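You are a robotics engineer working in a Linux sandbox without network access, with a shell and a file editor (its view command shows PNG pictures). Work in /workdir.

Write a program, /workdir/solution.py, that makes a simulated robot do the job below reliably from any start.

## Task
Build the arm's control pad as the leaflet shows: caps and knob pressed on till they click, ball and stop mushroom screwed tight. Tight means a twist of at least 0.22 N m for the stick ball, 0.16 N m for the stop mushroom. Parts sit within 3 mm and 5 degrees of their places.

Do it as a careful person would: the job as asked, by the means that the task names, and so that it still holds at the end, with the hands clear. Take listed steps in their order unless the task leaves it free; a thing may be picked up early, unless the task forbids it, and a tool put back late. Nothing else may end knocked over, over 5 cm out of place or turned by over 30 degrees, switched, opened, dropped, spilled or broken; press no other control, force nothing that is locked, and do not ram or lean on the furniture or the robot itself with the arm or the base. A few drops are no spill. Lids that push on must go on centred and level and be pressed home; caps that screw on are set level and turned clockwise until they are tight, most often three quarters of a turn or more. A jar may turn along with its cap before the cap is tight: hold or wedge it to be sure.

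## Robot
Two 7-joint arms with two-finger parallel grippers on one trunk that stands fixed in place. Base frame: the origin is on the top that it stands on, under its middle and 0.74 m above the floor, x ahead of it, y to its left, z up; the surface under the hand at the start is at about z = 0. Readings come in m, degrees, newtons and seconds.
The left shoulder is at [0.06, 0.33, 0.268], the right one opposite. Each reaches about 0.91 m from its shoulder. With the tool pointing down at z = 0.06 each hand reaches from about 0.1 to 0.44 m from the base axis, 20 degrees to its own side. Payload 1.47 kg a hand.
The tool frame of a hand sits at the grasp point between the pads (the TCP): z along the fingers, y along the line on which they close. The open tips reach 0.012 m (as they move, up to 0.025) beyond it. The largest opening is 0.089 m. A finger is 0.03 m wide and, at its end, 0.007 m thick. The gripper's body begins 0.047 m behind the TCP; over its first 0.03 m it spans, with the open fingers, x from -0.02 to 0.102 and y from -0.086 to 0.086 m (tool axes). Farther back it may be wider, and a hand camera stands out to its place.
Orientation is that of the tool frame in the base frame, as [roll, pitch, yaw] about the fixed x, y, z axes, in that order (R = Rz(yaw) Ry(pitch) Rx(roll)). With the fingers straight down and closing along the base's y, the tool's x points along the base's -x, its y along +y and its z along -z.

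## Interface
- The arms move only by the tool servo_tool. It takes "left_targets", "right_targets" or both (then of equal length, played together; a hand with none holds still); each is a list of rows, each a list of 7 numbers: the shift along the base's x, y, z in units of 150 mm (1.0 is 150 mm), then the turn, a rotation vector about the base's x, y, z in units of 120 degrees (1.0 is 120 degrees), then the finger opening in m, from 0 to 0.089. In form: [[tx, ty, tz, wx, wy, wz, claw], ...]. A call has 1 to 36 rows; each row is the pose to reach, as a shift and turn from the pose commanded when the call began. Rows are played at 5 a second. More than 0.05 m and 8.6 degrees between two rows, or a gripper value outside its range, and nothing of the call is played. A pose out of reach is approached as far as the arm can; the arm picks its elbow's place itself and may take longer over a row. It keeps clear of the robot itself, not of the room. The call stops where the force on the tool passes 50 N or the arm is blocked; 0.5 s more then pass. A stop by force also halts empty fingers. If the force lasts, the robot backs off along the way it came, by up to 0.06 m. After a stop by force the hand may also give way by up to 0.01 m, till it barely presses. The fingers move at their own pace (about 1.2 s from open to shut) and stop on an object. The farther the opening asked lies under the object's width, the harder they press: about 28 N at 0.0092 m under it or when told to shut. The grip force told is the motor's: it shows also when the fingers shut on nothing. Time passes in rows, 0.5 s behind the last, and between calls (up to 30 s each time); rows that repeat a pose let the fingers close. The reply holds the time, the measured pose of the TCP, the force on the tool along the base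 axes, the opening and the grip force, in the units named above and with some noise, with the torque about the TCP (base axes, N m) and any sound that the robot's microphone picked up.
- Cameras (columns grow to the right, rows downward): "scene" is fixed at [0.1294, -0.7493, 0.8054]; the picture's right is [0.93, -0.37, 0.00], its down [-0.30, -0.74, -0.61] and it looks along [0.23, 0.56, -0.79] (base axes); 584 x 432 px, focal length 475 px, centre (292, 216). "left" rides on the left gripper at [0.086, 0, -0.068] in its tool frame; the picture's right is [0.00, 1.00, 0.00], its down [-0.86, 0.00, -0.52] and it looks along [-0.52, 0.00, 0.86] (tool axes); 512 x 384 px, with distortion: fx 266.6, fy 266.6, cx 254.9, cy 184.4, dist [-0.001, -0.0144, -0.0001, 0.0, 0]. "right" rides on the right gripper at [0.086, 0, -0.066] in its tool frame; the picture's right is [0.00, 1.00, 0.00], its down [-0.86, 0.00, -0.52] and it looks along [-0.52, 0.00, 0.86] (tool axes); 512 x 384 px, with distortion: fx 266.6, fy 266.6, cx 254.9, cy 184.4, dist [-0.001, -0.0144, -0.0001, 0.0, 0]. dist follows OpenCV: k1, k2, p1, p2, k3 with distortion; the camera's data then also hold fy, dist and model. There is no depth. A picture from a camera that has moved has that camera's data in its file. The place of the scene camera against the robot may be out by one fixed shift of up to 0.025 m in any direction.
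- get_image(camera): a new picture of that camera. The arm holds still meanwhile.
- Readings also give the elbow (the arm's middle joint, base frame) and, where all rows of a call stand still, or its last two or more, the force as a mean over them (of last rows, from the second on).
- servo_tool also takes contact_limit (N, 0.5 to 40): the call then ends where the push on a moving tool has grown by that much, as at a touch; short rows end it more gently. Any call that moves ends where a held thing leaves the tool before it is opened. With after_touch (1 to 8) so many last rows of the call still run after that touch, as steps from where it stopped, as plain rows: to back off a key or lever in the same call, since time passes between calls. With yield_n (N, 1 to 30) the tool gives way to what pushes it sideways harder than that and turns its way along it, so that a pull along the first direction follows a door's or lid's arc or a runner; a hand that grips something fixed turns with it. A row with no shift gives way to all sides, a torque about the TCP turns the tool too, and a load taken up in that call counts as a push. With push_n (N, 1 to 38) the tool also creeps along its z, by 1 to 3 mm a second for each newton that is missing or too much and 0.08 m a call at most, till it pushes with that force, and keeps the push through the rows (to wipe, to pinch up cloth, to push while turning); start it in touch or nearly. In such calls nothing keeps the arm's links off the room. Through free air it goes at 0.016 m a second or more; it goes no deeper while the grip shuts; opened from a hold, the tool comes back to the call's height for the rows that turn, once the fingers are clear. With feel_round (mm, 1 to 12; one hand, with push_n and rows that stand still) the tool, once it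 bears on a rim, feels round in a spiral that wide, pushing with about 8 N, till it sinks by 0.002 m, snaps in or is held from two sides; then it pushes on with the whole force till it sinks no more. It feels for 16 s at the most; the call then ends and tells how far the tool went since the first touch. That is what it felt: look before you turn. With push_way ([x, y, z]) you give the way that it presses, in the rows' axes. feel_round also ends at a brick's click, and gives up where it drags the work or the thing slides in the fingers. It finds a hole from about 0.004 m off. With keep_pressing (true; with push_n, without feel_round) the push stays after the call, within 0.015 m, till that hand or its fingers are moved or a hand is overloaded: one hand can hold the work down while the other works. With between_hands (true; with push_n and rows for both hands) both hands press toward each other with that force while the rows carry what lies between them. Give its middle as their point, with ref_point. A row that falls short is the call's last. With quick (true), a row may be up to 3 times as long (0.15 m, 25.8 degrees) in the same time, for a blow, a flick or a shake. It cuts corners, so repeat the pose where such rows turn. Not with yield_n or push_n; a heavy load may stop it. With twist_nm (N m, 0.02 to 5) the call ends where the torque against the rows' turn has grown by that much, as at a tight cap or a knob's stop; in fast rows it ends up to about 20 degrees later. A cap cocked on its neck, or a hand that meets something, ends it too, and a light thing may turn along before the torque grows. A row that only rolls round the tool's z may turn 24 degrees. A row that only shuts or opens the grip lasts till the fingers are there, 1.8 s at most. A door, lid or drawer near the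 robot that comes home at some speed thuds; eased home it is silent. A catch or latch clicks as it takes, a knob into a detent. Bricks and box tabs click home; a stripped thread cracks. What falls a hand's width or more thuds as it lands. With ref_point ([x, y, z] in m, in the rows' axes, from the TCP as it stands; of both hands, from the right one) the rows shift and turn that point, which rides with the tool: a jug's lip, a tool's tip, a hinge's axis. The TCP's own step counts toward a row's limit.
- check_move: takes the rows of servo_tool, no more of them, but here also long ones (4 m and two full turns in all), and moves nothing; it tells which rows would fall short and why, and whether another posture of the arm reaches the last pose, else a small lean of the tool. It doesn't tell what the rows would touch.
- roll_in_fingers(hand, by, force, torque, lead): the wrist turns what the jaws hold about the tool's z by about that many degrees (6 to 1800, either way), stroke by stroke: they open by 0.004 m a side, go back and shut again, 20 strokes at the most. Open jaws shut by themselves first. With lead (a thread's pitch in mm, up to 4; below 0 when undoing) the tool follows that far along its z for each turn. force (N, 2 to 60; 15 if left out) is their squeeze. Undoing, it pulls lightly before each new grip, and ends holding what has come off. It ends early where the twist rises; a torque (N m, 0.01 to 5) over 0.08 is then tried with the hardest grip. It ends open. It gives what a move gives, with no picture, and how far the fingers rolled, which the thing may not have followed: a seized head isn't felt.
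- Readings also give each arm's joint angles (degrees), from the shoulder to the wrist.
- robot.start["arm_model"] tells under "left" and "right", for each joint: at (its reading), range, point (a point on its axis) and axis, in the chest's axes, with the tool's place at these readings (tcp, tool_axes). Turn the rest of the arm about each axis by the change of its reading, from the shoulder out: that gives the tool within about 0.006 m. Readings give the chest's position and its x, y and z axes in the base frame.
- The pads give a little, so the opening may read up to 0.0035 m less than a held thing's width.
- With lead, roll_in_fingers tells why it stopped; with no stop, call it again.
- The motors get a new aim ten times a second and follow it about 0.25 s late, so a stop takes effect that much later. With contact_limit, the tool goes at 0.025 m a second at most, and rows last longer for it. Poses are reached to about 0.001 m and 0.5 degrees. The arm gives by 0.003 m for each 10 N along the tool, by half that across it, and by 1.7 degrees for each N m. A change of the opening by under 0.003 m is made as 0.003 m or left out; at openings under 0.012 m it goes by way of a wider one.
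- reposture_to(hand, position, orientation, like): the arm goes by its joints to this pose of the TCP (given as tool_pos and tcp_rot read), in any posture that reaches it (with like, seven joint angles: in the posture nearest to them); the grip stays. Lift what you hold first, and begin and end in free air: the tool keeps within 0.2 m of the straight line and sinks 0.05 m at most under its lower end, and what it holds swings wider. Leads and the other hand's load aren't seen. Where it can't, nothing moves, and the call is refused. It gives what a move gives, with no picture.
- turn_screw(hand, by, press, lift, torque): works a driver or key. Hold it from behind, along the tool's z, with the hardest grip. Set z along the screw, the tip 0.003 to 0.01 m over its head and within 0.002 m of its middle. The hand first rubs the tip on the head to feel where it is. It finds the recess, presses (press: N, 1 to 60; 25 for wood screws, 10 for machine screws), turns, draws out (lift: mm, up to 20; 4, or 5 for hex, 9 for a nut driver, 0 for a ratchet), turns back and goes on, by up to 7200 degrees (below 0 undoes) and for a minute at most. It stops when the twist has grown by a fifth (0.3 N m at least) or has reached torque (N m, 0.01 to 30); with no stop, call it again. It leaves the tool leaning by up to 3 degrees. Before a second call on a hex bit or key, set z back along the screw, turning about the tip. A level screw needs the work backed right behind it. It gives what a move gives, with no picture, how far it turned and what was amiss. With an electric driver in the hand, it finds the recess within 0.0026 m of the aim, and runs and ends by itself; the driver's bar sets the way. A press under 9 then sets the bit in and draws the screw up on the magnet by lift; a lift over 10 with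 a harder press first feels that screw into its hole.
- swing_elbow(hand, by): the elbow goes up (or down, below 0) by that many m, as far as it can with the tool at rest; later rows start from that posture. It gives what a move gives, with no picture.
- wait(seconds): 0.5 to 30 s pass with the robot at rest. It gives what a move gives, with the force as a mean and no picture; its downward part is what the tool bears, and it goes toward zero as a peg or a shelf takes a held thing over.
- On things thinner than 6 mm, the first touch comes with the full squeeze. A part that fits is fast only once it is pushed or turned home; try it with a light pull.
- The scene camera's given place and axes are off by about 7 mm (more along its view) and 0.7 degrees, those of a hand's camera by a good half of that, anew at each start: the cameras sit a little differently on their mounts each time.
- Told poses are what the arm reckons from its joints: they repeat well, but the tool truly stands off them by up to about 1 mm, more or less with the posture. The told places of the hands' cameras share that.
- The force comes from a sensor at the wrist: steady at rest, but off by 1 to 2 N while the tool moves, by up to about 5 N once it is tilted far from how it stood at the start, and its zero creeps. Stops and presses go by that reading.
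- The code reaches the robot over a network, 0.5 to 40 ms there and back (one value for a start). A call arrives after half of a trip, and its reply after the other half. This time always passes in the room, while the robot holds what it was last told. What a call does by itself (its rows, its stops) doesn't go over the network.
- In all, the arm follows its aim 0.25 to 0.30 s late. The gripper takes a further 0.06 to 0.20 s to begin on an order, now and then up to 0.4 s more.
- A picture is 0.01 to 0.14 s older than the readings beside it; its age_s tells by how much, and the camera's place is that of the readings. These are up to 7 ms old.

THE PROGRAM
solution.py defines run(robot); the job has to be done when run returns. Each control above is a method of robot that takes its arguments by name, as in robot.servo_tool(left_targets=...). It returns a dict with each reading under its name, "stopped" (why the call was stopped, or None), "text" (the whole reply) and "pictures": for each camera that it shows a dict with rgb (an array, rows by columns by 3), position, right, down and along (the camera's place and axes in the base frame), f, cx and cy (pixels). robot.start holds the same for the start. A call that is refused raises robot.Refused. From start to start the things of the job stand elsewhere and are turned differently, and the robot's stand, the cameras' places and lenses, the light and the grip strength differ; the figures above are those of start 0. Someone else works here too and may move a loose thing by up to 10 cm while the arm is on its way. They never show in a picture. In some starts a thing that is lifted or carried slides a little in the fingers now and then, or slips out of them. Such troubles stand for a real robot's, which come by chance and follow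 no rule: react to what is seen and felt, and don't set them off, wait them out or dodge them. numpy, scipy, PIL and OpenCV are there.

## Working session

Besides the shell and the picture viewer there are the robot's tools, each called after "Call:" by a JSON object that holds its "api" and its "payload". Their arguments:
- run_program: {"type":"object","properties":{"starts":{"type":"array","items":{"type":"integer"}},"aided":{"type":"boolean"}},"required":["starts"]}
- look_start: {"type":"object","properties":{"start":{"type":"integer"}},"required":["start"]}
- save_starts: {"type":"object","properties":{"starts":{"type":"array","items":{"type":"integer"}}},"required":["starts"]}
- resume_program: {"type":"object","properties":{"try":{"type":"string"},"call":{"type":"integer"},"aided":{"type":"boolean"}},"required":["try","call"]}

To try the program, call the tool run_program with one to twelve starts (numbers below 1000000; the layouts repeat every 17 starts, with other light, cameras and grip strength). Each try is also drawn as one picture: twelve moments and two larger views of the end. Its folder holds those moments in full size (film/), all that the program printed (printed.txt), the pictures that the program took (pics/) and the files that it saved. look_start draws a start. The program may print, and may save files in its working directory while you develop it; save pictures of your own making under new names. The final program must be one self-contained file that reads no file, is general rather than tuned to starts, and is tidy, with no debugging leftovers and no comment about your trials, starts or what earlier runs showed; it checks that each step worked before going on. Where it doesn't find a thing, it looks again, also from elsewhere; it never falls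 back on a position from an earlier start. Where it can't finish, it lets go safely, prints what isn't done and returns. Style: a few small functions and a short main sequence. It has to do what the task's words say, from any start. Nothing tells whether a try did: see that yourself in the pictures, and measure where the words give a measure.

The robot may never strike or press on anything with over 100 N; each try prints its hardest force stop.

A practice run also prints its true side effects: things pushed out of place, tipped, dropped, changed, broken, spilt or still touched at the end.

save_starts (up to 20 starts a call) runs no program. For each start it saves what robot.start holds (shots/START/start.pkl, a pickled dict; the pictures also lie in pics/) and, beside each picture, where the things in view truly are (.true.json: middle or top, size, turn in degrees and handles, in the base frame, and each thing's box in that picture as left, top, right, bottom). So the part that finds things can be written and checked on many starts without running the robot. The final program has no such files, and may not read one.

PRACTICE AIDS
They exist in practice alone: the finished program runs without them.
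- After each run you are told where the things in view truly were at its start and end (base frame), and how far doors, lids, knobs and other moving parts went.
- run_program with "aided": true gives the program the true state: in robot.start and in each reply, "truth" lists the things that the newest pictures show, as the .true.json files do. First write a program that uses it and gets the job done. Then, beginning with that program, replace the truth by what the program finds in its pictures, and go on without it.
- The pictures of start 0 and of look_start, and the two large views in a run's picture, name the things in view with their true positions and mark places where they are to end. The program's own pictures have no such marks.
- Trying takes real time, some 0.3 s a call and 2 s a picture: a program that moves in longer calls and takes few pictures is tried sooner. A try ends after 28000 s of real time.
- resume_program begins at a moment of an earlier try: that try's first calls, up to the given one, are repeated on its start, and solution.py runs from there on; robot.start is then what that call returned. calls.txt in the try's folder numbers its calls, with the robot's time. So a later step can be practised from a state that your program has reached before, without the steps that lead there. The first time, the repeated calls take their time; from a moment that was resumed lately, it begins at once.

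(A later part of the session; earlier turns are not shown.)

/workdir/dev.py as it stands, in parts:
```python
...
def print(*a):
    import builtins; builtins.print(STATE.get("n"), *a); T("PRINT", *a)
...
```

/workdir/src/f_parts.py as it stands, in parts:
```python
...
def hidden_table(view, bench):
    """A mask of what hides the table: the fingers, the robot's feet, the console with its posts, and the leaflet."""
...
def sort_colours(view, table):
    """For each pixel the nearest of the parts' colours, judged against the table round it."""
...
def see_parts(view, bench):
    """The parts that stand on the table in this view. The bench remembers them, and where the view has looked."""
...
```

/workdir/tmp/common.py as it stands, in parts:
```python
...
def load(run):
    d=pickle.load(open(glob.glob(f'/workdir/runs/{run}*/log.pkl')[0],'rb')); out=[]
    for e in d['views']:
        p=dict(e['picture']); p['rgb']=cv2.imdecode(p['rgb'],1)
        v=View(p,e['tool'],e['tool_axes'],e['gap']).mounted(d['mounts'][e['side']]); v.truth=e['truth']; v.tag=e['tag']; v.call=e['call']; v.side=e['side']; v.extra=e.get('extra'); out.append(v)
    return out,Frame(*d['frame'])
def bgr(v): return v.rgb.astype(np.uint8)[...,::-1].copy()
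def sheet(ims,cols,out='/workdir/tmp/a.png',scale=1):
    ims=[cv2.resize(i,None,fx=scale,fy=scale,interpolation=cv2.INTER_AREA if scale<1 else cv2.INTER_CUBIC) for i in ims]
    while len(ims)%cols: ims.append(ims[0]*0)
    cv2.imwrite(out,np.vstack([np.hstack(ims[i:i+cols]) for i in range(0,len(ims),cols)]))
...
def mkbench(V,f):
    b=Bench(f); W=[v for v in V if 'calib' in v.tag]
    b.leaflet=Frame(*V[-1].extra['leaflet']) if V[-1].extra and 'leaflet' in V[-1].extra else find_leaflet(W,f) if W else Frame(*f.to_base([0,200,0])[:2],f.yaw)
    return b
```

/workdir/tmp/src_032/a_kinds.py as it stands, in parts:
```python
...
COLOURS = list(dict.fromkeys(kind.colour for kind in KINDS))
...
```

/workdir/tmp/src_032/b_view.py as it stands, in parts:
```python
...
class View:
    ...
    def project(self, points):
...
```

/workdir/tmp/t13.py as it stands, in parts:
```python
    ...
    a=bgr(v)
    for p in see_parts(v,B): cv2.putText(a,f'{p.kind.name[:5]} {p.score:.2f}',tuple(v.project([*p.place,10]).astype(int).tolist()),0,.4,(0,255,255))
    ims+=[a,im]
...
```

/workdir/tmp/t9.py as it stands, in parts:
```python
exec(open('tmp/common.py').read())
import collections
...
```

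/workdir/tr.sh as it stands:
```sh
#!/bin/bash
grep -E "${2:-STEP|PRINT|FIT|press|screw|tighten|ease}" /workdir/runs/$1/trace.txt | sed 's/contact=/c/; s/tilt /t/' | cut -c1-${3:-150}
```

```bash
cd /workdir; ./tr.sh 033_start6 . 210 | awk '/STEP sleeve/,0' | head -40; echo; ./tr.sh 033_start115 . 210 | awk '/STEP ball/,0' | grep -v "? " | head -40
```

```text
==== STEP sleeve MOVE [ 348.43  110.97 -134.82]
473 ? fetch/take_any/hover row 22: the arm would meet the robot's body; short
474 ? fetch/take_any/hover row 26: the arm would meet the robot's body; short
475 ? fetch/take_any/hover row 25: the arm would meet the robot's body; short
476 ? fetch/take_any/hover row 29: the arm would meet the robot's body; short
477 ? fetch/take_any/hover row 29: the arm would meet the robot's body; short
478 ? fetch/take_any/hover row 33: the arm would meet the robot's body; short
480 612 l fetch/take_any/park T [ 16.2  19.3 399.6] f [-0.7  0.2  0. ] tz 0.0 g 37.6 t0.3  left joints allow a turn about the tool's z of: [180.0, -240.0]
481 616 l fetch/take_any/park T [ 20.8 -31.4 799.9] f [ 0.5 -0.1  0.3] tz -0.04 g 37.6 t90.1  left joints allow a turn about the tool's z of: [210.0, -220.0]
482 ? fetch/take_any/hover row 24: the arm would meet the robot's body; short
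483 ? fetch/take_any/hover row 5: the arm is stretched; short by 0.024 m and 
484 ? fetch/take_any/hover row 24: the arm would meet the robot's body; short
485 ? fetch/take_any/hover row 4: the arm is stretched; short by 0.013 m and 
486 ? fetch/take_any/hover row 13: the arm would meet the other arm; short by
487 ? fetch/take_any/hover row 4: the arm is stretched; short by 0.013 m and 
488 ? fetch/take_any/hover row 25: the arm would meet the robot's body; short
489 ? fetch/take_any/hover row 5: the arm is stretched; short by 0.024 m and 
490 ? fetch/take_any/hover row 25: the arm would meet the robot's body; short
491 ? fetch/take_any/hover row 4: the arm is stretched; short by 0.013 m and 
492 ? fetch/take_any/hover row 13: the arm would meet the other arm; short by
493 ? fetch/take_any/hover row 4: the arm is stretched; short by 0.013 m and 
495 623 r fetch/take_any/hover T [ -43.6 -247.3  140.1] f [ 0.8  0.5 -0.1] tz -0.04 g 37.6 t25.1  right joints allow a turn about the tool's z of: [120.0, -240.0]
496 LOOK 75 take_any/take/seen_again
   FIT take_any/take/seen_again sleeve shift(tool) [ 1.09 -3.37 -0.51] in tool [ -1.57  -2.76 155.45] t0.0 share 0.22
PRINT sleeve for MOVE: the sleeve is not where it was seen
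498 628 r fetch/take_any/park T [138.3 140.5 400.1] f [ 0.1  0.6 -0. ] tz 0.0 g 37.6 t0.1  right joints allow a turn about the tool's z of: [170.0, -240.0]
499 629 r fetch/take_any/park T [147.8 134.5 467.5] f [ 0.3 -0.2  0. ] tz 0.0 g 37.6 t15.6 row 4 (): the arm was blocked; the commanded pose is now the measured  the right forearm leant on something, up to 55 N
PRINT > ['the right forearm leant on something, up to 55 N'] at [148. 134. 468.]
PRINT sleeve for MOVE: the right arm cannot make way
501 630 r fetch/take_any/park T [137.7 140.5 399.6] f [-0.1  0.3  0.2] tz 0.01 g 37.6 t0.1  the right forearm leant on something, up to 24 N right joints allow a turn about the tool's z of: [170.0, -240.0] | th
PRINT > ['the right forearm leant on something, up to 24 N'] at [138. 140. 400.]
502 632 r fetch/take_any/park T [144.6 137.6 458.1] f [ 0.1  0.6 -0.3] tz 0.02 g 37.6 t13.1 row 4 (): the arm was blocked (forearm on something outside); the comm the right forearm leant on something, up to 34 
PRINT > ['the right forearm leant on something, up to 34 N'] at [145. 138. 458.]
PRINT sleeve for MOVE: the right arm cannot make way
504 633 r fetch/take_any/park T [137.6 141.1 400.5] f [0.1 0.5 0.2] tz 0.0 g 37.6 t0.3  the right forearm leant on something, up to 14 N right joints allow a turn about the tool's z of: [170.0, -240.0] | the ri
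PRINT > ['the right forearm leant on something, up to 14 N'] at [138. 141. 400.]
505 635 r fetch/take_any/park T [142.2 128.4 450.5] f [0.4 0.7 0.1] tz 0.03 g 37.6 t12.9 row 4 (): the arm was blocked (forearm on something outside); the comm the right forearm leant on something, up to 27 N r
PRINT > ['the right forearm leant on something, up to 27 N'] at [142. 128. 450.]
PRINT sleeve for MOVE: the right arm cannot make way
507 637 r fetch/take_any/park T [138.  140.9 400.8] f [0.1 0.3 0.1] tz 0.01 g 37.6 t0.0  right joints allow a turn about the tool's z of: [170.0, -240.0] | hardest press of base, trunk or arm so far: 38 N | sto

==== STEP ball MOVE [ 309.02  175.24 -136.44]
577 669 l fetch/take_any/park T [ 30.8  94.2 399.7] f [ 0.2 -0.1 -0. ] tz -0.01 g 56.6 t0.3  left joints allow a turn about the tool's z of: [160.0, -240.0]
578 672 l fetch/take_any/park T [ 35.9  43.6 799.7] f [ 0.6 -1.4  1.2] tz -0.23 g 56.6 t90.1  left joints allow a turn about the tool's z of: [130.0, -220.0]
580 677 r fetch/take_any/hover T [ 171.2 -155.5  139.2] f [ 0.1 -0.1  0.5] tz 0.0 g 56.9 t0.2  right joints allow a turn about the tool's z of: [140.0, -20.0]
581 LOOK 80 take_any/take/seen_again
582 680 r fetch/take_any/take T [ 171.7 -154.1   68.2] f [ 0.  -0.1  0.6] tz -0.01 g 56.9 t0.4  right joints allow a turn about the tool's z of: [140.0, -10.0]
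583 LOOK 81 take_any/take/seen_again
   FIT take_any/take/seen_again ball shift(tool) [ 1.23  3.04 -0.02] in tool [ 1.43  3.93 68.18] t0.0 share 0.08
PRINT ball for MOVE: the ball is not where it was seen
584 682 r recover/lift T [ 171.6 -153.5  139.9] f [-0.  -0.2  0.3] tz 0.0 g 56.9 t0.3  right joints allow a turn about the tool's z of: [140.0, -20.0]
586 686 r fetch/take_any/park T [149.9 218.5 400.7] f [-0.1  0.1  0.5] tz 0.0 g 56.9 t0.3  right joints allow a turn about the tool's z of: [240.0, -170.0]
587 689 r fetch/take_any/park T [200.1 215.8 800.5] f [ 0.7 -0.3  0.2] tz -0.08 g 56.9 t90.5  right joints allow a turn about the tool's z of: [220.0, -210.0]
721 702 r fetch/take_any/hover T [ 119.1 -162.   140.2] f [-0.  -0.1  0.5] tz -0.01 g 56.9 t0.2  right joints allow a turn about the tool's z of: [10.0, -10.0]
722 LOOK 82 take_any/take/seen_again
723 704 r fetch/take_any/take T [ 119. -161.   68.] f [ 0.  -0.1  0.5] tz 0.0 g 56.9 t0.2  right joints allow a turn about the tool's z of: [0.0, 0.0]
724 LOOK 83 take_any/take/seen_again
725 708 r fetch/take_any/take T [ 119.1 -162.1   31.5] f [ 0.1  0.  -0.2] tz 0.0 g 56.9 t0.1 c5  right joints allow a turn about the tool's z of: [0.0, 0.0]
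726 710 r take_any/take/grip T [ 119.3 -162.1   32.4] f [-0.1 -0.3  0.9] tz -0.01 g 34.3 t0.1  right joints allow a turn about the tool's z of: [0.0, 0.0]
727 711 r take_any/take/lift F [ 119.6 -161.7  108. ] f [ 0.  -0.1  0.2] tz 0.0 g 34.3 t0.1  right joints allow a turn about the tool's z of: [20.0, -10.0]
729 715 r fetch/set_down F [259.6  75.6 106.2] f [-0.1 -0.1  0.3] tz 0.0 g 34.3 t0.2 row 11 (): the arm was blocked (forearm on something outside); the com the right forearm leant on something, up to 101 N righ
PRINT > ['the right forearm leant on something, up to 101 N'] at [260.  76. 106.]
PRINT ball for MOVE: the right arm was stopped on its way (stopped in row 11 (right hand): the arm was blocked (forearm on something outside); the commanded pose is now the measured one)
731 717 r recover/set_down F [262.4  89.7 106.8] f [-0.1 -0.1  0.2] tz -0.01 g 34.3 t0.3 row 4 (): the arm was blocked (forearm on something outside); the comm the right forearm leant on something, up to 56 N r
PRINT > ['the right forearm leant on something, up to 56 N'] at [262.  90. 107.]
PRINT ball for MOVE: the right arm was stopped on its way (stopped in row 4 (right hand): the arm was blocked (forearm on something outside); the commanded pose is now the measured one)
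733 719 r recover/set_down F [239.6  90.5 107.6] f [-0.1 -0.1  0.2] tz -0.01 g 34.3 t0.2  right joints allow a turn about the tool's z of: [150.0, -250.0] | hardest press of base, trunk or arm so far: 87 N | st
734 720 r recover/set_down F [240.5  90.3  14.8] f [-0.1  0.   0.3] tz 0.0 g 34.3 t0.2  right joints allow a turn about the tool's z of: [150.0, -240.0] | hardest press of base, trunk or arm so far: 87 N | stop
735 724 r recover/set_down F [240.4  90.5   0.8] f [ 0.1 -0.2  1.1] tz 0.0 g 34.3 t0.2 c2.5 row 17 (): touch by as much as was asked; the commanded pose now lies  right joints allow a turn about the tool's z of
736 726 r set_down/let_go/grip T [240.3  90.6  33.1] f [-0.2 -0.2  0.5] tz 0.0 g 49.9 t0.2  right joints allow a turn about the tool's z of: [150.0, -240.0] | hardest press of base, trunk or arm so far: 87 N | 
737 727 r recover/set_down/lift T [240.3  90.9 139.8] f [-0.1 -0.3  0.3] tz -0.01 g 49.9 t0.1  right joints allow a turn about the tool's z of: [150.0, -250.0] | hardest press of base, trunk or arm so far: 87 N
739 730 r fetch/take_any/park T [177.8 167.7 307.6] f [ 0.5 -0.3  0.2] tz 0.0 g 49.9 t0.3 row 8 (): the arm was blocked (forearm on something outside); the comm the right forearm leant on something, up to 90 N 
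PRINT > ['the right forearm leant on something, up to 90 N'] at [178. 168. 308.]
PRINT ball for MOVE: the right arm was stopped on its way (stopped in row 8 (right hand): the arm was blocked (forearm on something outside); the commanded pose is now the measured one)
741 731 r fetch/take_any/park T [178.9 168.2 307.6] f [-0.2 -0.1  0.4] tz 0.0 g 49.9 t0.4 row 3 (): the arm was blocked (forearm on something outside); the comm the right forearm leant on something, up to 38 N 
PRINT > ['the right forearm leant on something, up to 38 N'] at [179. 168. 308.]
PRINT ball for MOVE: the right arm was stopped on its way (stopped in row 3 (right hand): the arm was blocked (forearm on something outside); the commanded pose is now the measured one)
743 733 r fetch/take_any/park T [183.4 163.7 296.4] f [-0.2 -0.1  0.6] tz -0.01 g 49.9 t0.7 row 3 (): the arm was blocked (forearm on something outside); the comm the right forearm leant on something, up to 52 
PRINT > ['the right forearm leant on something, up to 52 N'] at [183. 164. 296.]
PRINT ball for MOVE: the right arm was stopped on its way (stopped in row 3 (right hand): the arm was blocked (forearm on something outside); the commanded pose is now the measured one)
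745 734 r fetch/take_any/park T [180.9 170.2 307.6] f [-0.2  0.   0.6] tz 0.01 g 49.9 t1.0 row 3 (): the arm was blocked (forearm on something outside); the comm the right forearm leant on something, up to 71 N
```

View /workdir/runs/033_start6/film.png

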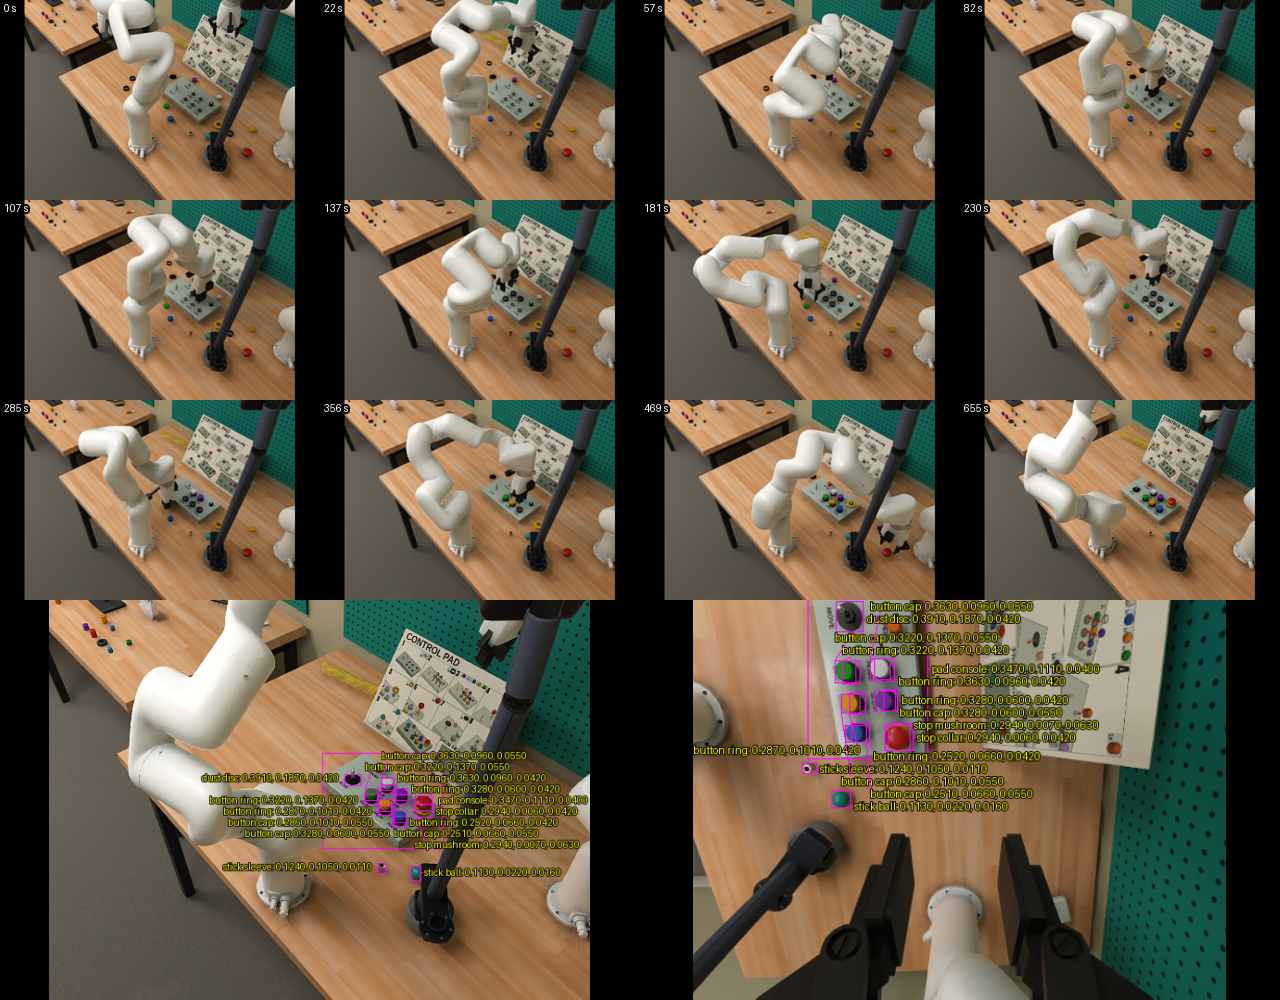

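View /workdir/runs/033_start115/film.png

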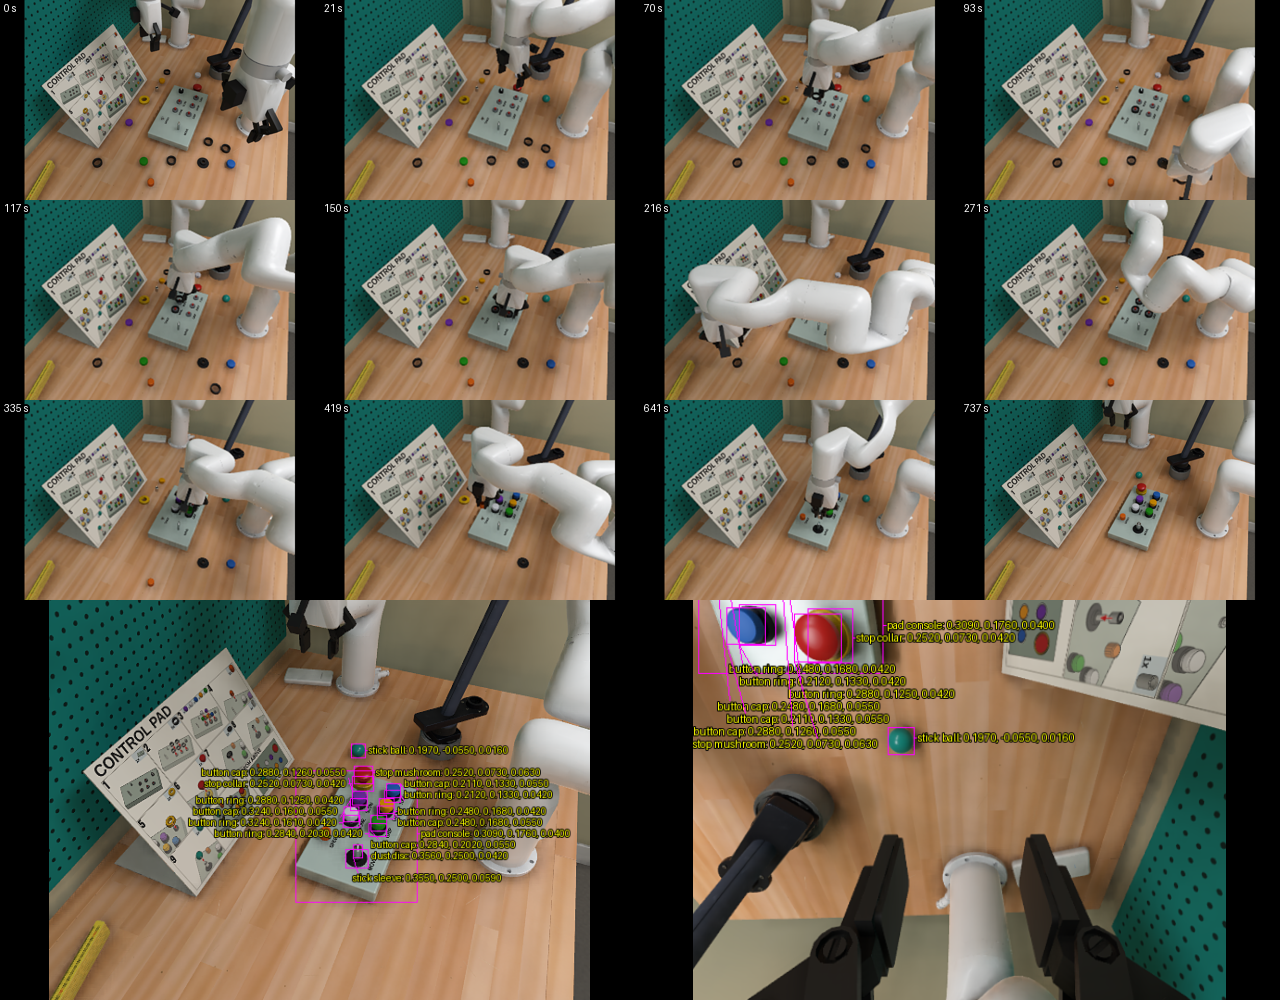

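```bash
cd /workdir; sed -i 's/| sed .*| cut/| sed '"'"'s\/contact=\/c\/; s\/tilt \/t\/; s\/[a-z]* joints allow.*\]\/\/'"'"' | cut/' tr.sh; cat tr.sh; ./tr.sh 033_start103 . 190 | awk '/STEP ball/,0' | head -22; ./tr.sh 033_start114 . 190 | awk '/STEP collar/,0' | grep -v "? " | head -24; ./tr.sh 033_start118 . 190 | awk '/STEP ring TURN/,0' | grep -v "? " | head -48
```

```text
#!/bin/bash
grep -E "${2:-STEP|PRINT|FIT|press|screw|tighten|ease}" /workdir/runs/$1/trace.txt | sed 's/contact=/c/; s/tilt /t/; s/[a-z]* joints allow.*]//' | cut -c1-${3:-150}
==== STEP ball MOVE [ 354.    194.14 -134.34]
479 706 l fetch/take_any/hover T [ 234.1 -233.9  139.3] f [-0.1  0.1  0.1] tz -0.02 g 56.8 t20.0  
480 LOOK 83 take_any/take/seen_again
   FIT take_any/take/seen_again ball shift(tool) [ 0.58 -0.48 -0.21] in tool [  2.06  -0.13 147.49] t0.0 share 0.42
PRINT ball for MOVE: the ball is not where it was seen
482 709 l fetch/search T [ 283.5 -219.3  221. ] f [0.  0.1 0.2] tz -0.01 g 88.8 t0.3  
483 LOOK 84 fetch/search
485 711 l fetch/take_any/hover T [ 231.1 -235.4  139.6] f [ 0.  0. -0.] tz -0.01 g 56.8 t19.8  
486 LOOK 85 take_any/take/seen_again
487 713 l fetch/take_any/take T [ 210.5 -246.2   67. ] f [0.1 0.1 0.1] tz -0.02 g 56.8 t20.2  
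488 LOOK 86 take_any/take/seen_again
   FIT take_any/take/seen_again ball shift(tool) [ 0.11  0.01 -0.04] in tool [ 2.68  0.49 70.41] t0.0 share 0.37
PRINT ball for MOVE: the ball is not where it was seen
489 715 l recover/lift T [ 234.2 -233.1  139. ] f [ 0.2 -0.1  0.1] tz -0.01 g 56.8 t20.1  
491 717 l fetch/search T [ 283.3 -219.6  219.6] f [0.1 0.2 0.3] tz -0.02 g 88.8 t0.1  
492 LOOK 87 fetch/search
494 719 l fetch/take_any/hover T [ 231.7 -235.4  140.2] f [-0.1  0.   0.1] tz -0.02 g 56.8 t19.9  
495 LOOK 88 take_any/take/seen_again
496 721 l fetch/take_any/take T [ 210.6 -246.1   66.3] f [-0.1  0.   0.2] tz -0.01 g 56.8 t20.2  
497 LOOK 89 take_any/take/seen_again
   FIT take_any/take/seen_again ball shift(tool) [-0.14  0.39  0.05] in tool [ 2.39  0.53 69.77] t0.0 share 0.37
PRINT ball for MOVE: the ball is not where it was seen
==== STEP collar STOP [ 325.94  168.05 -134.47]
326 415 l fetch/take_any/hover T [362.5 120.4 139.8] f [-0.6 -0.3 -0.3] tz 0.0 g 68.8 t0.0  
327 LOOK 62 take_any/take/seen_again
   FIT take_any/take/seen_again collar shift(tool) [-3.6   1.14  0.  ] in tool [ -3.85   0.69 139.8 ] t0.0 share 0.75
328 417 l fetch/take_any/take T [360.6 116.8  62.2] f [-0.6 -0.4  0. ] tz 0.0 g 68.8 t0.0  
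329 LOOK 63 take_any/take/seen_again
   FIT take_any/take/seen_again collar shift(tool) [-3.38  0.5  -0.  ] in tool [-3.18  0.75 62.2 ] t0.0 share 0.43
PRINT collar for STOP: the collar is not where it was seen
330 419 l recover/lift T [360.5 116.9 139.7] f [-0.5 -0.4 -0.1] tz 0.0 g 68.8 t0.1  
332 421 l fetch/search T [377.2 144.  220. ] f [-0.9 -0.7 -0. ] tz -0.01 g 88.8 t0.1  
333 LOOK 64 fetch/search
347 425 l fetch/search T [394.9 224.9 219.8] f [ 0.4 -1.1  0.1] tz -0.01 g 88.8 t0.1  
348 LOOK 65 fetch/search
350 429 l fetch/take_any/hover T [363.  118.4 139.8] f [-0.4 -0.8 -0.1] tz 0.0 g 68.8 t0.2  
351 LOOK 66 take_any/take/seen_again
   FIT take_any/take/seen_again collar shift(tool) [-2.44 -0.81 -0.01] in tool [ -2.88  -1.13 139.79] t0.0 share 0.77
352 431 l fetch/take_any/take T [361.1 116.6  61.5] f [-0.7 -0.3 -0.4] tz 0.0 g 68.8 t0.1  
353 LOOK 67 take_any/take/seen_again
   FIT take_any/take/seen_again collar shift(tool) [-3.56  0.55 -0.01] in tool [-3.52  0.14 61.49] t0.0 share 0.37
PRINT collar for STOP: the collar is not where it was seen
354 433 l recover/lift T [360.6 116.8 140. ] f [-0.1 -0.8 -0.3] tz -0.01 g 68.8 t0.0  
356 434 l fetch/search T [375.9 144.8 220.2] f [-0.5 -0.8 -0. ] tz 0.0 g 88.8 t0.2  
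357 LOOK 68 fetch/search
371 438 l fetch/search T [396.1 225.1 219.8] f [ 0.4 -0.7  0.1] tz 0.0 g 88.8 t0.1  
==== STEP ring TURN [292.37 -62.75 -46.21]
149 218 r fetch/search T [ -1.7 209.3 219.9] f [-0.3  0.3  0.2] tz 0.0 g 88.8 t0.1  
150 LOOK 29 fetch/search
152 221 r fetch/search T [-195.3   -5.3  220.1] f [-0.2 -0.1  0.3] tz 0.0 g 88.8 t0.2  
153 LOOK 30 fetch/search
155 225 r fetch/search T [222.   56.7 220.1] f [-0.1  0.2  0.2] tz 0.0 g 88.8 t0.3  
156 LOOK 31 fetch/search
158 230 r fetch/search T [ -83.8 -196.1  219.9] f [0.  0.1 0.4] tz 0.0 g 88.8 t0.1  
159 LOOK 32 fetch/search
161 235 r fetch/search T [-254.5  175.6  220.3] f [-0.3  0.2  0.6] tz 0.0 g 88.8 t0.3  
162 LOOK 33 fetch/search
164 241 r fetch/search T [ 322.2 -100.5  219.9] f [0.1 0.1 0.2] tz 0.0 g 88.8 t0.0  
165 LOOK 34 fetch/search
167 244 r fetch/search T [282.7 207.3 219.6] f [-0.1  0.3  0.5] tz 0.0 g 88.8 t0.3  
168 LOOK 35 fetch/search
171 251 r fetch/search T [-159.9 -316.7  220. ] f [-0.3 -0.2  0.5] tz 0.0 g 88.8 t0.3  
172 LOOK 36 fetch/search
174 256 r fetch/search T [ 220.9 -303.5  220.8] f [-0.   0.1  0.5] tz 0.0 g 88.8 t0.1  
175 LOOK 37 fetch/search
195 265 r fetch/search T [-239.   205.   219.4] f [-0.1 -0.1  0.4] tz 0.0 g 88.8 t0.1  
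196 LOOK 38 fetch/search
198 269 r fetch/search T [245.4 229.4 219.6] f [0.1 0.  0.5] tz 0.0 g 88.8 t0.4  
199 LOOK 39 fetch/search
250 280 r fetch/search T [-341.9 -296.2  220.2] f [ 0.  -0.1  0.2] tz -0.01 g 88.8 t0.2  
251 280 r fetch/search T [-341.8 -296.2  220.2] f [ 0.  -0.   0.2] tz 0.0 g 88.8 t0.3  
252 LOOK 40 fetch/search
278 287 r fetch/take_any/hover T [-428.8 -152.9  140.1] f [ 0.  -0.2  0.6] tz 0.0 g 56.0 t10.1  
279 LOOK 41 take_any/take/seen_again
280 289 r fetch/take_any/take T [-416.2 -147.    64.9] f [ 0.2 -0.1  0.3] tz 0.0 g 56.0 t10.2  
281 LOOK 42 take_any/take/seen_again
282 292 r fetch/take_any/take T [-410.7 -143.6   29.2] f [-0.1  0.1  0.5] tz 0.0 g 56.0 t10.2 c5  
283 293 r take_any/take/grip T [-410.7 -143.6   29.2] f [-0.   0.1  0.5] tz 0.0 g 33.2 t9.7  
284 295 r take_any/take/lift F [-424.2 -149.6  111.7] f [-0.   0.   0.2] tz 0.0 g 33.2 t9.7  
286 296 r fetch/set_down F [-437.7 -158.2  111. ] f [-0.  -0.1  0.4] tz 0.0 g 33.2 t9.7  
287 298 r fetch/set_down F [-421.7 -150.6   14.9] f [ 0.1 -0.1  0.5] tz 0.01 g 33.2 t9.8  
288 302 r fetch/set_down F [-423.  -150.5   -0.1] f [-0.3 -0.3  0.9] tz 0.01 g 33.2 t9.8 c2.5 row 19 (): touch by as much as was asked; the commanded pose now lies  
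289 304 r set_down/let_go/grip T [-426.9 -152.4   29. ] f [0.  0.1 0.5] tz 0.0 g 50.0 t9.8  
290 305 r fetch/set_down/lift T [-443.2 -160.8  140.2] f [ 0.1 -0.2  0.2] tz 0.0 g 50.0 t9.8  
310 309 r fetch/take_any/hover T [-444.3 -140.6  140.3] f [ 0.3 -0.6  0.4] tz 0.02 g 56.0 t10.3  
311 LOOK 43 take_any/take/seen_again
312 310 r fetch/take_any/take T [-432.6 -146.5   64.7] f [ 0.1 -0.5  0. ] tz 0.01 g 56.0 t9.7  
313 LOOK 44 take_any/take/seen_again
314 314 r fetch/take_any/take T [-426.9 -149.2   28.6] f [ 0.3 -0.2  0.4] tz 0.0 g 56.0 t10.1 c5  
315 315 r take_any/take/grip T [-426.9 -149.3   29.8] f [ 0.3 -0.1  0.8] tz 0.01 g 34.0 t10.1  
316 316 r take_any/take/lift F [-440.9 -142.8  110.4] f [ 0.3 -0.2  0.2] tz 0.0 g 34.0 t10.1  
318 318 r fetch/set_down F [-407.3 -110.6  110.5] f [ 0.2 -0.5  0.2] tz 0.01 g 34.0 t10.4  
319 320 r fetch/set_down F [-392.2 -118.6   14.1] f [ 0.3 -0.1  0.2] tz 0.01 g 34.0 t10.4  
320 324 r fetch/set_down F [-392.9 -118.9    0. ] f [ 0.2 -0.3  0.7] tz 0.01 g 34.0 t10.3 c2.5 row 17 (): touch by as much as was asked; the commanded pose now lies  
```

```bash
cd /workdir; ./tr.sh 033_start105 . 170 | awk '/STEP ball/,/PRINT/' | tail -24;  ./tr.sh 033_start111 . 170 | grep -B14 -A4 "has moved"; ./tr.sh 033_start107 . 330 | grep -B3 "did not get"; ./tr.sh 033_start109 . 170 | awk '/STEP sleeve/,/out of reach/'; for s in 6 103 114 118 105 106 107 109 110 111 115 116; do echo $s $(grep -c "? " runs/033_start$s/trace.txt) $(grep -c set_down/let_go runs/033_start$s/trace.txt) $(grep -cE "^[0-9]+ [0-9]+ l " runs/033_start$s/trace.txt) $(grep -cE "^[0-9]+ [0-9]+ r " runs/033_start$s/trace.txt) $(grep -c thud runs/033_start$s/trace.txt); done
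```

```text
478 720 r fetch/take_any/take T [ 199.  -123.6   31.8] f [-0.1  0.1 -0. ] tz 0.02 g 56.0 t0.2 c5  
479 721 r take_any/take/grip T [ 199.  -123.6   31.9] f [-0.1  0.1  0.2] tz 0.02 g 34.5 t0.2  
480 722 r take_any/take/lift F [ 198.7 -123.4  108.4] f [ 0.2  0.1 -0.2] tz 0.02 g 34.5 t0.2  
482 728 r go_over F [-84.9 -23.6 108.4] f [ 0.3 -0.2 -0.1] tz 0.02 g 34.5 t0.4  
483 LOOK 89 go_over
   FIT check_hold ball shift(tool) [0.05 0.41 0.  ] in tool [ 0.28  0.41 31.9 ] t0.0 share 1.0
484 729 r  F [-85.1 -22.6  88.7] f [ 0.1 -0.1 -0.4] tz 0.01 g 34.5 t0.4  
485 730 r  F [-85.1 -23.   84.3] f [-0.1 -0.2 -0.2] tz 0.01 g 34.5 t0.4  
486 731 r  F [-85.2 -22.8  80.8] f [ 0.2  0.1 -0.1] tz 0.02 g 34.5 t0.4  
487 732 r ease_down F [-85.2 -22.6  80.1] f [ 0.  -0.3  0.6] tz 0.02 g 34.5 t0.4  
488 732 r ease_down F [-85.3 -22.5  80. ] f [0.8 1.4 4.9] tz 0.02 g 34.5 t0.4  
489 733 r ease_down F [-85.2 -22.4  80. ] f [0.2 0.4 4.2] tz 0.03 g 34.5 t0.3  
490 734 r ease_down F [-85.2 -22.4  80. ] f [0.2 0.3 4.2] tz 0.02 g 34.5 t0.3  
491 735 r ease_down F [-85.2 -22.4  80. ] f [0.1 0.2 4.3] tz 0.02 g 34.5 t0.3  
492 736 r ease_down F [-85.2 -22.4  80. ] f [0.5 1.2 6.5] tz 0.02 g 34.5 t0.3  
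493 737 r ease_down F [-85.2 -22.4  80. ] f [0.1 0.  4.3] tz 0.02 g 34.5 t0.4  
494 738 r ease_down F [-85.2 -22.4  80. ] f [0.2 0.1 4.3] tz 0.02 g 34.5 t0.3  
495 739 r ease_down F [-85.2 -22.4  80. ] f [0.3 0.1 4.2] tz 0.02 g 34.5 t0.3  
496 740 r ease_down F [-85.2 -22.4  80. ] f [0.6 1.1 6.5] tz 0.02 g 34.5 t0.3  
497 741 r ease_down F [-85.2 -22.4  80. ] f [0.3 0.9 6.5] tz 0.02 g 34.5 t0.3  
498 742 r ease_down F [-85.2 -22.4  80. ] f [0.1 0.2 4.2] tz 0.02 g 34.5 t0.4  
499 743 r ease_down F [-85.2 -22.4  80. ] f [0.1 0.1 4.2] tz 0.02 g 34.5 t0.3  
500 744 r ease_down F [-85.2 -22.4  80. ] f [0.2 0.1 4.2] tz 0.02 g 34.5 t0.3  
PRINT ball for MOVE: the ball does not go onto the MOVE post
   FIT check_seat sleeve shift(tool) [-1.55  0.2  -0.  ] in tool [-1.58  0.91 92.1 ] t0.0 share 0.46
   RESULT check_seat True
==== STEP ball MOVE [ 361.57 -199.88  -89.76]
477 703 r fetch/take_any/hover T [-16.1 124.3 139.7] f [-0.8  0.2  0.2] tz 0.04 g 56.8 t0.1  
478 LOOK 78 take_any/take/seen_again
479 705 r fetch/take_any/take T [-14.8 123.1  68.3] f [-1.   0.1  0.6] tz 0.02 g 56.8 t0.1  
480 LOOK 79 take_any/take/seen_again
   FIT take_any/take/seen_again ball shift(tool) [-0.18  0.09 -0.  ] in tool [-0.12 -0.45 68.3 ] t0.0 share 0.68
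481 708 r fetch/take_any/take T [-15.3 123.7  31.2] f [-1.2  0.5  0.4] tz 0.03 g 56.8 t0.1 c5  
482 710 r take_any/take/grip T [-15.2 123.5  31.6] f [-0.5  0.6  0.7] tz 0.03 g 34.4 t0.1  
483 711 r take_any/take/lift F [-15.5 122.3 108.5] f [-0.9  0.5 -0.1] tz 0.03 g 34.4 t0.1  
485 715 r go_over F [-85.  -23.2 107.7] f [ 0.3  1.1 -0. ] tz 0.02 g 34.4 t0.3  
486 LOOK 80 go_over
   FIT check_hold ball shift(tool) [-2.24  0.05  0.  ] in tool [-2.69  0.05 31.6 ] t0.0 share 1.0
PRINT ball for MOVE: the ball has moved in the fingers
488 720 r recover/set_down F [ -61.  -180.6  109. ] f [-0.7 -0.1  0.2] tz 0.02 g 34.4 t0.3  
489 721 r recover/set_down F [ -60.2 -180.7   15.7] f [-0.8 -0.2  0.2] tz 0.02 g 34.4 t0.4  
490 726 r recover/set_down F [ -60.5 -179.9   -2.3] f [-1.6 -0.1  0.6] tz 0.01 g 34.4 t0.4 c2.5 row 21 (): touch by as much as was asked; the commanded pose now lies  
491 728 r set_down/let_go/grip T [ -60.6 -179.4   29.2] f [-1.2 -0.4  0.4] tz 0.01 g 50.8 t0.3  
78 111 l fetch/take_any/take T [ -13.  -191.2   66.4] f [ 0.3 -0.1  0.3] tz -0.01 g 55.8 t14.9  
79 LOOK 18 take_any/take/seen_again
80 112 l fetch/take_any/take T [ -11.9 -191.7   63.5] f [0.8 0.3 0.5] tz -0.01 g 55.8 t14.9 c5  left hand out of reach, approached as far as the arm can: row 2 (row 2: the arm would meet the robot's body; short by 0.005 m and 0.0 degrees) | 
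PRINT ring for GRIP: the fingers did not get down beside the ring
==== STEP sleeve MOVE [ 341.5  -221.87  -88.19]
424 ? fetch/take_any/hover row 21: the arm would meet the robot's body; short
425 ? fetch/take_any/hover row 29: the arm would meet the robot's body; short
426 ? fetch/take_any/hover row 24: the arm would meet the robot's body; short
427 ? fetch/take_any/hover row 32: the arm would meet the robot's body; short
428 ? fetch/take_any/hover row 28: the arm would meet the robot's body; short
429 ? fetch/take_any/hover row 19: the arm would meet the robot's body; short
431 626 r fetch/take_any/park T [-136.1   14.1  399.6] f [-0.7 -0.3  0.5] tz -0.02 g 37.7 t0.3  
432 629 r fetch/take_any/park T [-105.5  -25.6  800.4] f [0.1 0.5 0.6] tz -0.04 g 37.7 t90.0  
433 ? fetch/take_any/hover row 24: the arm would meet the robot's body; short
434 ? fetch/take_any/hover row 5: the arm is stretched; short by 0.023 m and 
435 ? fetch/take_any/hover row 20: the arm is stretched; short by 0.022 m and
436 ? fetch/take_any/hover row 4: the arm is stretched; short by 0.012 m and 
437 ? fetch/take_any/hover row 12: the arm would meet the other arm; short by
438 ? fetch/take_any/hover row 4: the arm is stretched; short by 0.012 m and 
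439 ? fetch/take_any/hover row 25: the arm would meet the robot's body; short
440 ? fetch/take_any/hover row 5: the arm is stretched; short by 0.023 m and 
441 ? fetch/take_any/hover row 19: the arm is stretched; short by 0.029 m and
442 ? fetch/take_any/hover row 4: the arm is stretched; short by 0.012 m and 
443 ? fetch/take_any/hover row 12: the arm would meet the other arm; short by
444 ? fetch/take_any/hover row 4: the arm is stretched; short by 0.012 m and 
446 636 r fetch/take_any/hover T [ -14.8 -196.6  140.4] f [-0.5 -0.3  0.2] tz 0.04 g 37.7 t24.8  
447 LOOK 77 take_any/take/seen_again
   FIT take_any/take/seen_again sleeve shift(tool) [-6.1   1.21  2.82] in tool [ -9.33   1.36 158.97] t0.0 share 0.19
PRINT sleeve for MOVE: the sleeve is not where it was seen
448 ? fetch/take_any/hover row 12: the arm would meet the robot's body; short
449 ? fetch/take_any/hover row 21: the arm would meet the robot's body; short
450 ? fetch/take_any/hover row 15: the arm would meet the robot's body; short
451 ? fetch/take_any/hover row 24: the arm would meet the robot's body; short
452 ? fetch/take_any/hover row 19: the arm would meet the robot's body; short
453 ? fetch/take_any/hover row 28: the arm would meet the robot's body; short
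455 640 r fetch/take_any/park T [-136.3   14.3  399.5] f [-0.6 -0.2  0.2] tz -0.02 g 37.7 t0.2  
456 643 r fetch/take_any/park T [-105.1  -25.8  799.8] f [0.2 0.3 0.7] tz -0.07 g 37.7 t89.7  
457 ? fetch/take_any/hover row 24: the arm would meet the robot's body; short
458 ? fetch/take_any/hover row 5: the arm is stretched; short by 0.023 m and 
459 ? fetch/take_any/hover row 20: the arm is stretched; short by 0.022 m and
460 ? fetch/take_any/hover row 4: the arm is stretched; short by 0.012 m and 
461 ? fetch/take_any/hover row 12: the arm would meet the other arm; short by
462 ? fetch/take_any/hover row 4: the arm is stretched; short by 0.012 m and 
463 ? fetch/take_any/hover row 25: the arm would meet the robot's body; short
464 ? fetch/take_any/hover row 5: the arm is stretched; short by 0.023 m and 
465 ? fetch/take_any/hover row 19: the arm is stretched; short by 0.029 m and
466 ? fetch/take_any/hover row 4: the arm is stretched; short by 0.012 m and 
467 ? fetch/take_any/hover row 12: the arm would meet the other arm; short by
468 ? fetch/take_any/hover row 4: the arm is stretched; short by 0.012 m and 
PRINT sleeve for MOVE: the sleeve is out of reach
6 96 1 270 21 0
103 18 5 355 2 0
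114 72 1 260 2 0
118 1082 39 2 481 0
105 0 4 2 380 0
106 0 1 2 317 0
107 2 3 334 2 0
109 36 3 2 355 0
110 0 3 2 330 0
111 23 4 2 363 0
115 276 3 299 26 0
116 128 5 350 2 0
```

```bash
cd /workdir; python3 - <<'EOF'
import pickle,numpy as np
np.set_printoptions(suppress=True,precision=4,linewidth=170)
s=pickle.load(open('shots/6/start.pkl','rb'))
for k,v in s['arm_model'].items():
    print(k)
    if isinstance(v,dict):
        for a,b in v.items(): print(' ',a,np.array(b).tolist())
    else: print(v)
print(s['text'])
EOF
python3 - <<'EOF'
import pickle,numpy as np
for n in range(17):
    s=pickle.load(open(f'/workdir/shots/{n}/start.pkl','rb'))
    print(n,s['left_joint angles'],s['right_joint angles'])
EOF
cat > tmp/t17.py <<'EOF'
exec(open('tmp/common.py').read())
ims=[]
for a in sys.argv[1:]:
    run,i=a.split(':'); V,f=load(run); v=V[int(i)]; B=mkbench(V,f)
    hidden=hidden_table(v,B); c=sort_colours(v,hidden<.5); im=np.uint8(COLOURS)[c][...,::-1].copy(); im[hidden>.5]//=2; a=bgr(v)
    for p in see_parts(v,B): cv2.putText(a,f'{p.kind.name[:5]} {p.score:.2f}',tuple(v.project([*p.place,10]).astype(int).tolist()),0,.4,(0,255,255))
    ims+=[a,im]
sheet(ims,4,scale=.9)
EOF
python3 tmp/t17.py 033_start103:86 033_start103:83 033_start114:62 033_start114:63 033_start111:79 033_start115:81
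```

```text
left
  at [-60.85, -21.57, 29.18, 118.75, 10.47, 80.44, 144.86]
  range [[-175.0, 175.0], [-116.0, 118.0], [-175.0, 175.0], [-3.0, 181.0], [-175.0, 175.0], [-95.0, 178.0], [-175.0, 175.0]]
  point [[0.06, 0.33, 0.0], [0.06, 0.33, 0.0], [0.0075, 0.2359, 0.2725], [0.0506, 0.2607, 0.2894], [0.3452, 0.4509, 0.3077], [0.3452, 0.4509, 0.3077], [0.4074, 0.4947, 0.2107]]
  axis [[0.0, 0.0, -1.0], [-0.8733, 0.4871, 0.0], [0.1791, 0.3211, -0.93], [-0.5416, 0.8213, 0.1793], [-0.8063, -0.5678, 0.1658], [-0.5758, 0.8176, 0.0001], [-0.0002, -0.0003, 1.0]]
  slides [False, False, False, False, False, False, False]
  tcp [0.4074, 0.4947, 0.0609]
  tool_axes [[-1.0, -0.0003, -0.0002], [-0.0003, 1.0, 0.0003], [0.0002, 0.0003, -1.0]]
right
  at [23.88, 4.97, 13.69, 91.26, -1.22, 83.9, -142.31]
  range [[-175.0, 175.0], [-116.0, 118.0], [-175.0, 175.0], [-3.0, 181.0], [-175.0, 175.0], [-95.0, 178.0], [-175.0, 175.0]]
  point [[0.06, -0.33, 0.0], [0.06, -0.33, 0.0], [0.0832, -0.3197, 0.2919], [0.1246, -0.2878, 0.2875], [0.4018, -0.076, 0.3282], [0.4018, -0.076, 0.3282], [0.462, -0.0296, 0.2313]]
  axis [[0.0, 0.0, 1.0], [-0.4049, 0.9144, 0.0], [0.0792, 0.0351, 0.9962], [-0.609, 0.7929, 0.0205], [0.7873, 0.6074, -0.106], [-0.6109, 0.7917, -0.0006], [0.0006, -0.0003, -1.0]]
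  slides [False, False, False, False, False, False, False]
  tcp [0.4621, -0.0296, 0.0815]
  tool_axes [[-1.0, 0.0005, -0.0006], [0.0005, 1.0, -0.0003], [0.0006, -0.0003, -1.0]]
time_s: 0.0
left_tool_pos: [0.4073, 0.4948, 0.3289]
left_tcp_rot: [180.0, 0.0, 180.0]
left_wrist_force: [0.0, 0.0, 0.0]
left_ft_torque: [0.0, 0.0, 0.0]
left_finger_gap: 0.0889
left_finger_force: 0.2
left_joint angles: [-60.8, -21.6, 29.2, 118.7, 10.5, 80.4, 144.9]
left_elbow: [0.0509, 0.261, 0.5569]
right_tool_pos: [0.4621, -0.0294, 0.3494]
right_tcp_rot: [180.0, 0.0, -180.0]
right_wrist_force: [0.0, 0.0, 0.0]
right_ft_torque: [0.0, 0.0, 0.0]
right_finger_gap: 0.0889
right_finger_force: 0.1
right_joint angles: [23.9, 5.0, 13.7, 91.3, -1.2, 83.9, -142.3]
right_elbow: [0.1249, -0.2879, 0.556]
chest position: [-0.0001, 0.0002, 0.2679]
chest axes: [[1.0, 0.0, 0.0], [0.0, 1.0, 0.0], [0.0, 0.0, 1.0]]
0 [37.8, 16.2, 6.9, 96.2, -2.1, 67.7, -134.8] [-58.2, -33.2, 32.6, 120.2, 17.3, 88.8, 149.7]
1 [-49.3, -46.1, 15.9, 138.9, 11.4, 86.2, 141.2] [41.2, 16.9, 4.3, 91.6, -1.3, 71.5, -134.4]
2 [31.6, 12.0, 11.0, 80.7, -2.2, 87.5, -137.5] [-62.7, -23.6, 27.8, 124.0, 11.3, 77.4, 140.8]
3 [19.8, 16.8, 20.1, 85.4, -5.8, 78.9, -139.8] [-66.8, -25.0, 37.7, 130.8, 16.0, 70.2, 142.7]
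4 [16.2, 19.6, 23.1, 81.4, -7.6, 80.5, -140.6] [-61.2, -32.1, 35.5, 121.1, 18.0, 86.2, 148.6]
5 [-67.0, -16.8, 36.1, 114.9, 10.1, 78.8, 145.9] [43.6, 19.9, 4.0, 84.3, -1.5, 75.9, -132.3]
6 [-60.8, -21.6, 29.2, 118.7, 10.5, 80.4, 144.9] [23.9, 5.0, 13.7, 91.3, -1.2, 83.9, -142.3]
7 [38.4, 11.8, 3.5, 97.1, -0.7, 71.0, -138.0] [-86.8, -15.3, -1.7, 119.4, -0.5, 75.8, 91.6]
8 [43.6, 4.2, 5.5, 101.5, -0.4, 74.4, -130.8] [-56.3, -48.7, 18.9, 139.0, 14.0, 88.2, 135.9]
9 [43.4, 1.8, 4.1, 97.5, -0.1, 80.7, -132.5] [-55.3, -22.9, 18.2, 132.7, 7.4, 69.3, 139.0]
10 [28.3, 15.5, 17.3, 94.4, -4.9, 70.9, -133.3] [-67.9, -22.7, 37.1, 125.1, 14.1, 73.8, 143.0]
11 [32.5, -8.6, 7.8, 111.7, 1.2, 76.8, -140.1] [-68.9, -27.3, 45.5, 125.6, 19.8, 75.1, 148.0]
12 [-54.0, -24.5, 30.6, 132.6, 13.0, 69.2, 149.7] [44.6, 5.3, 4.9, 89.6, -0.4, 85.1, -130.5]
13 [-48.3, -27.1, 20.4, 124.4, 9.3, 81.4, 148.7] [31.6, 9.6, 9.3, 96.9, -1.6, 73.7, -138.7]
14 [-109.4, -20.7, 39.3, 115.9, 13.1, 80.7, 105.9] [8.0, 14.2, 29.5, 92.9, -7.4, 74.8, -141.2]
15 [35.9, 15.0, 7.9, 97.8, -2.2, 67.3, -135.5] [-53.8, -54.7, 18.5, 140.9, 15.1, 92.2, 137.8]
16 [34.9, -10.4, 4.4, 115.3, 0.8, 75.1, -140.9] [60.9, -32.5, -23.5, 122.1, -12.5, 88.3, -138.8]
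```

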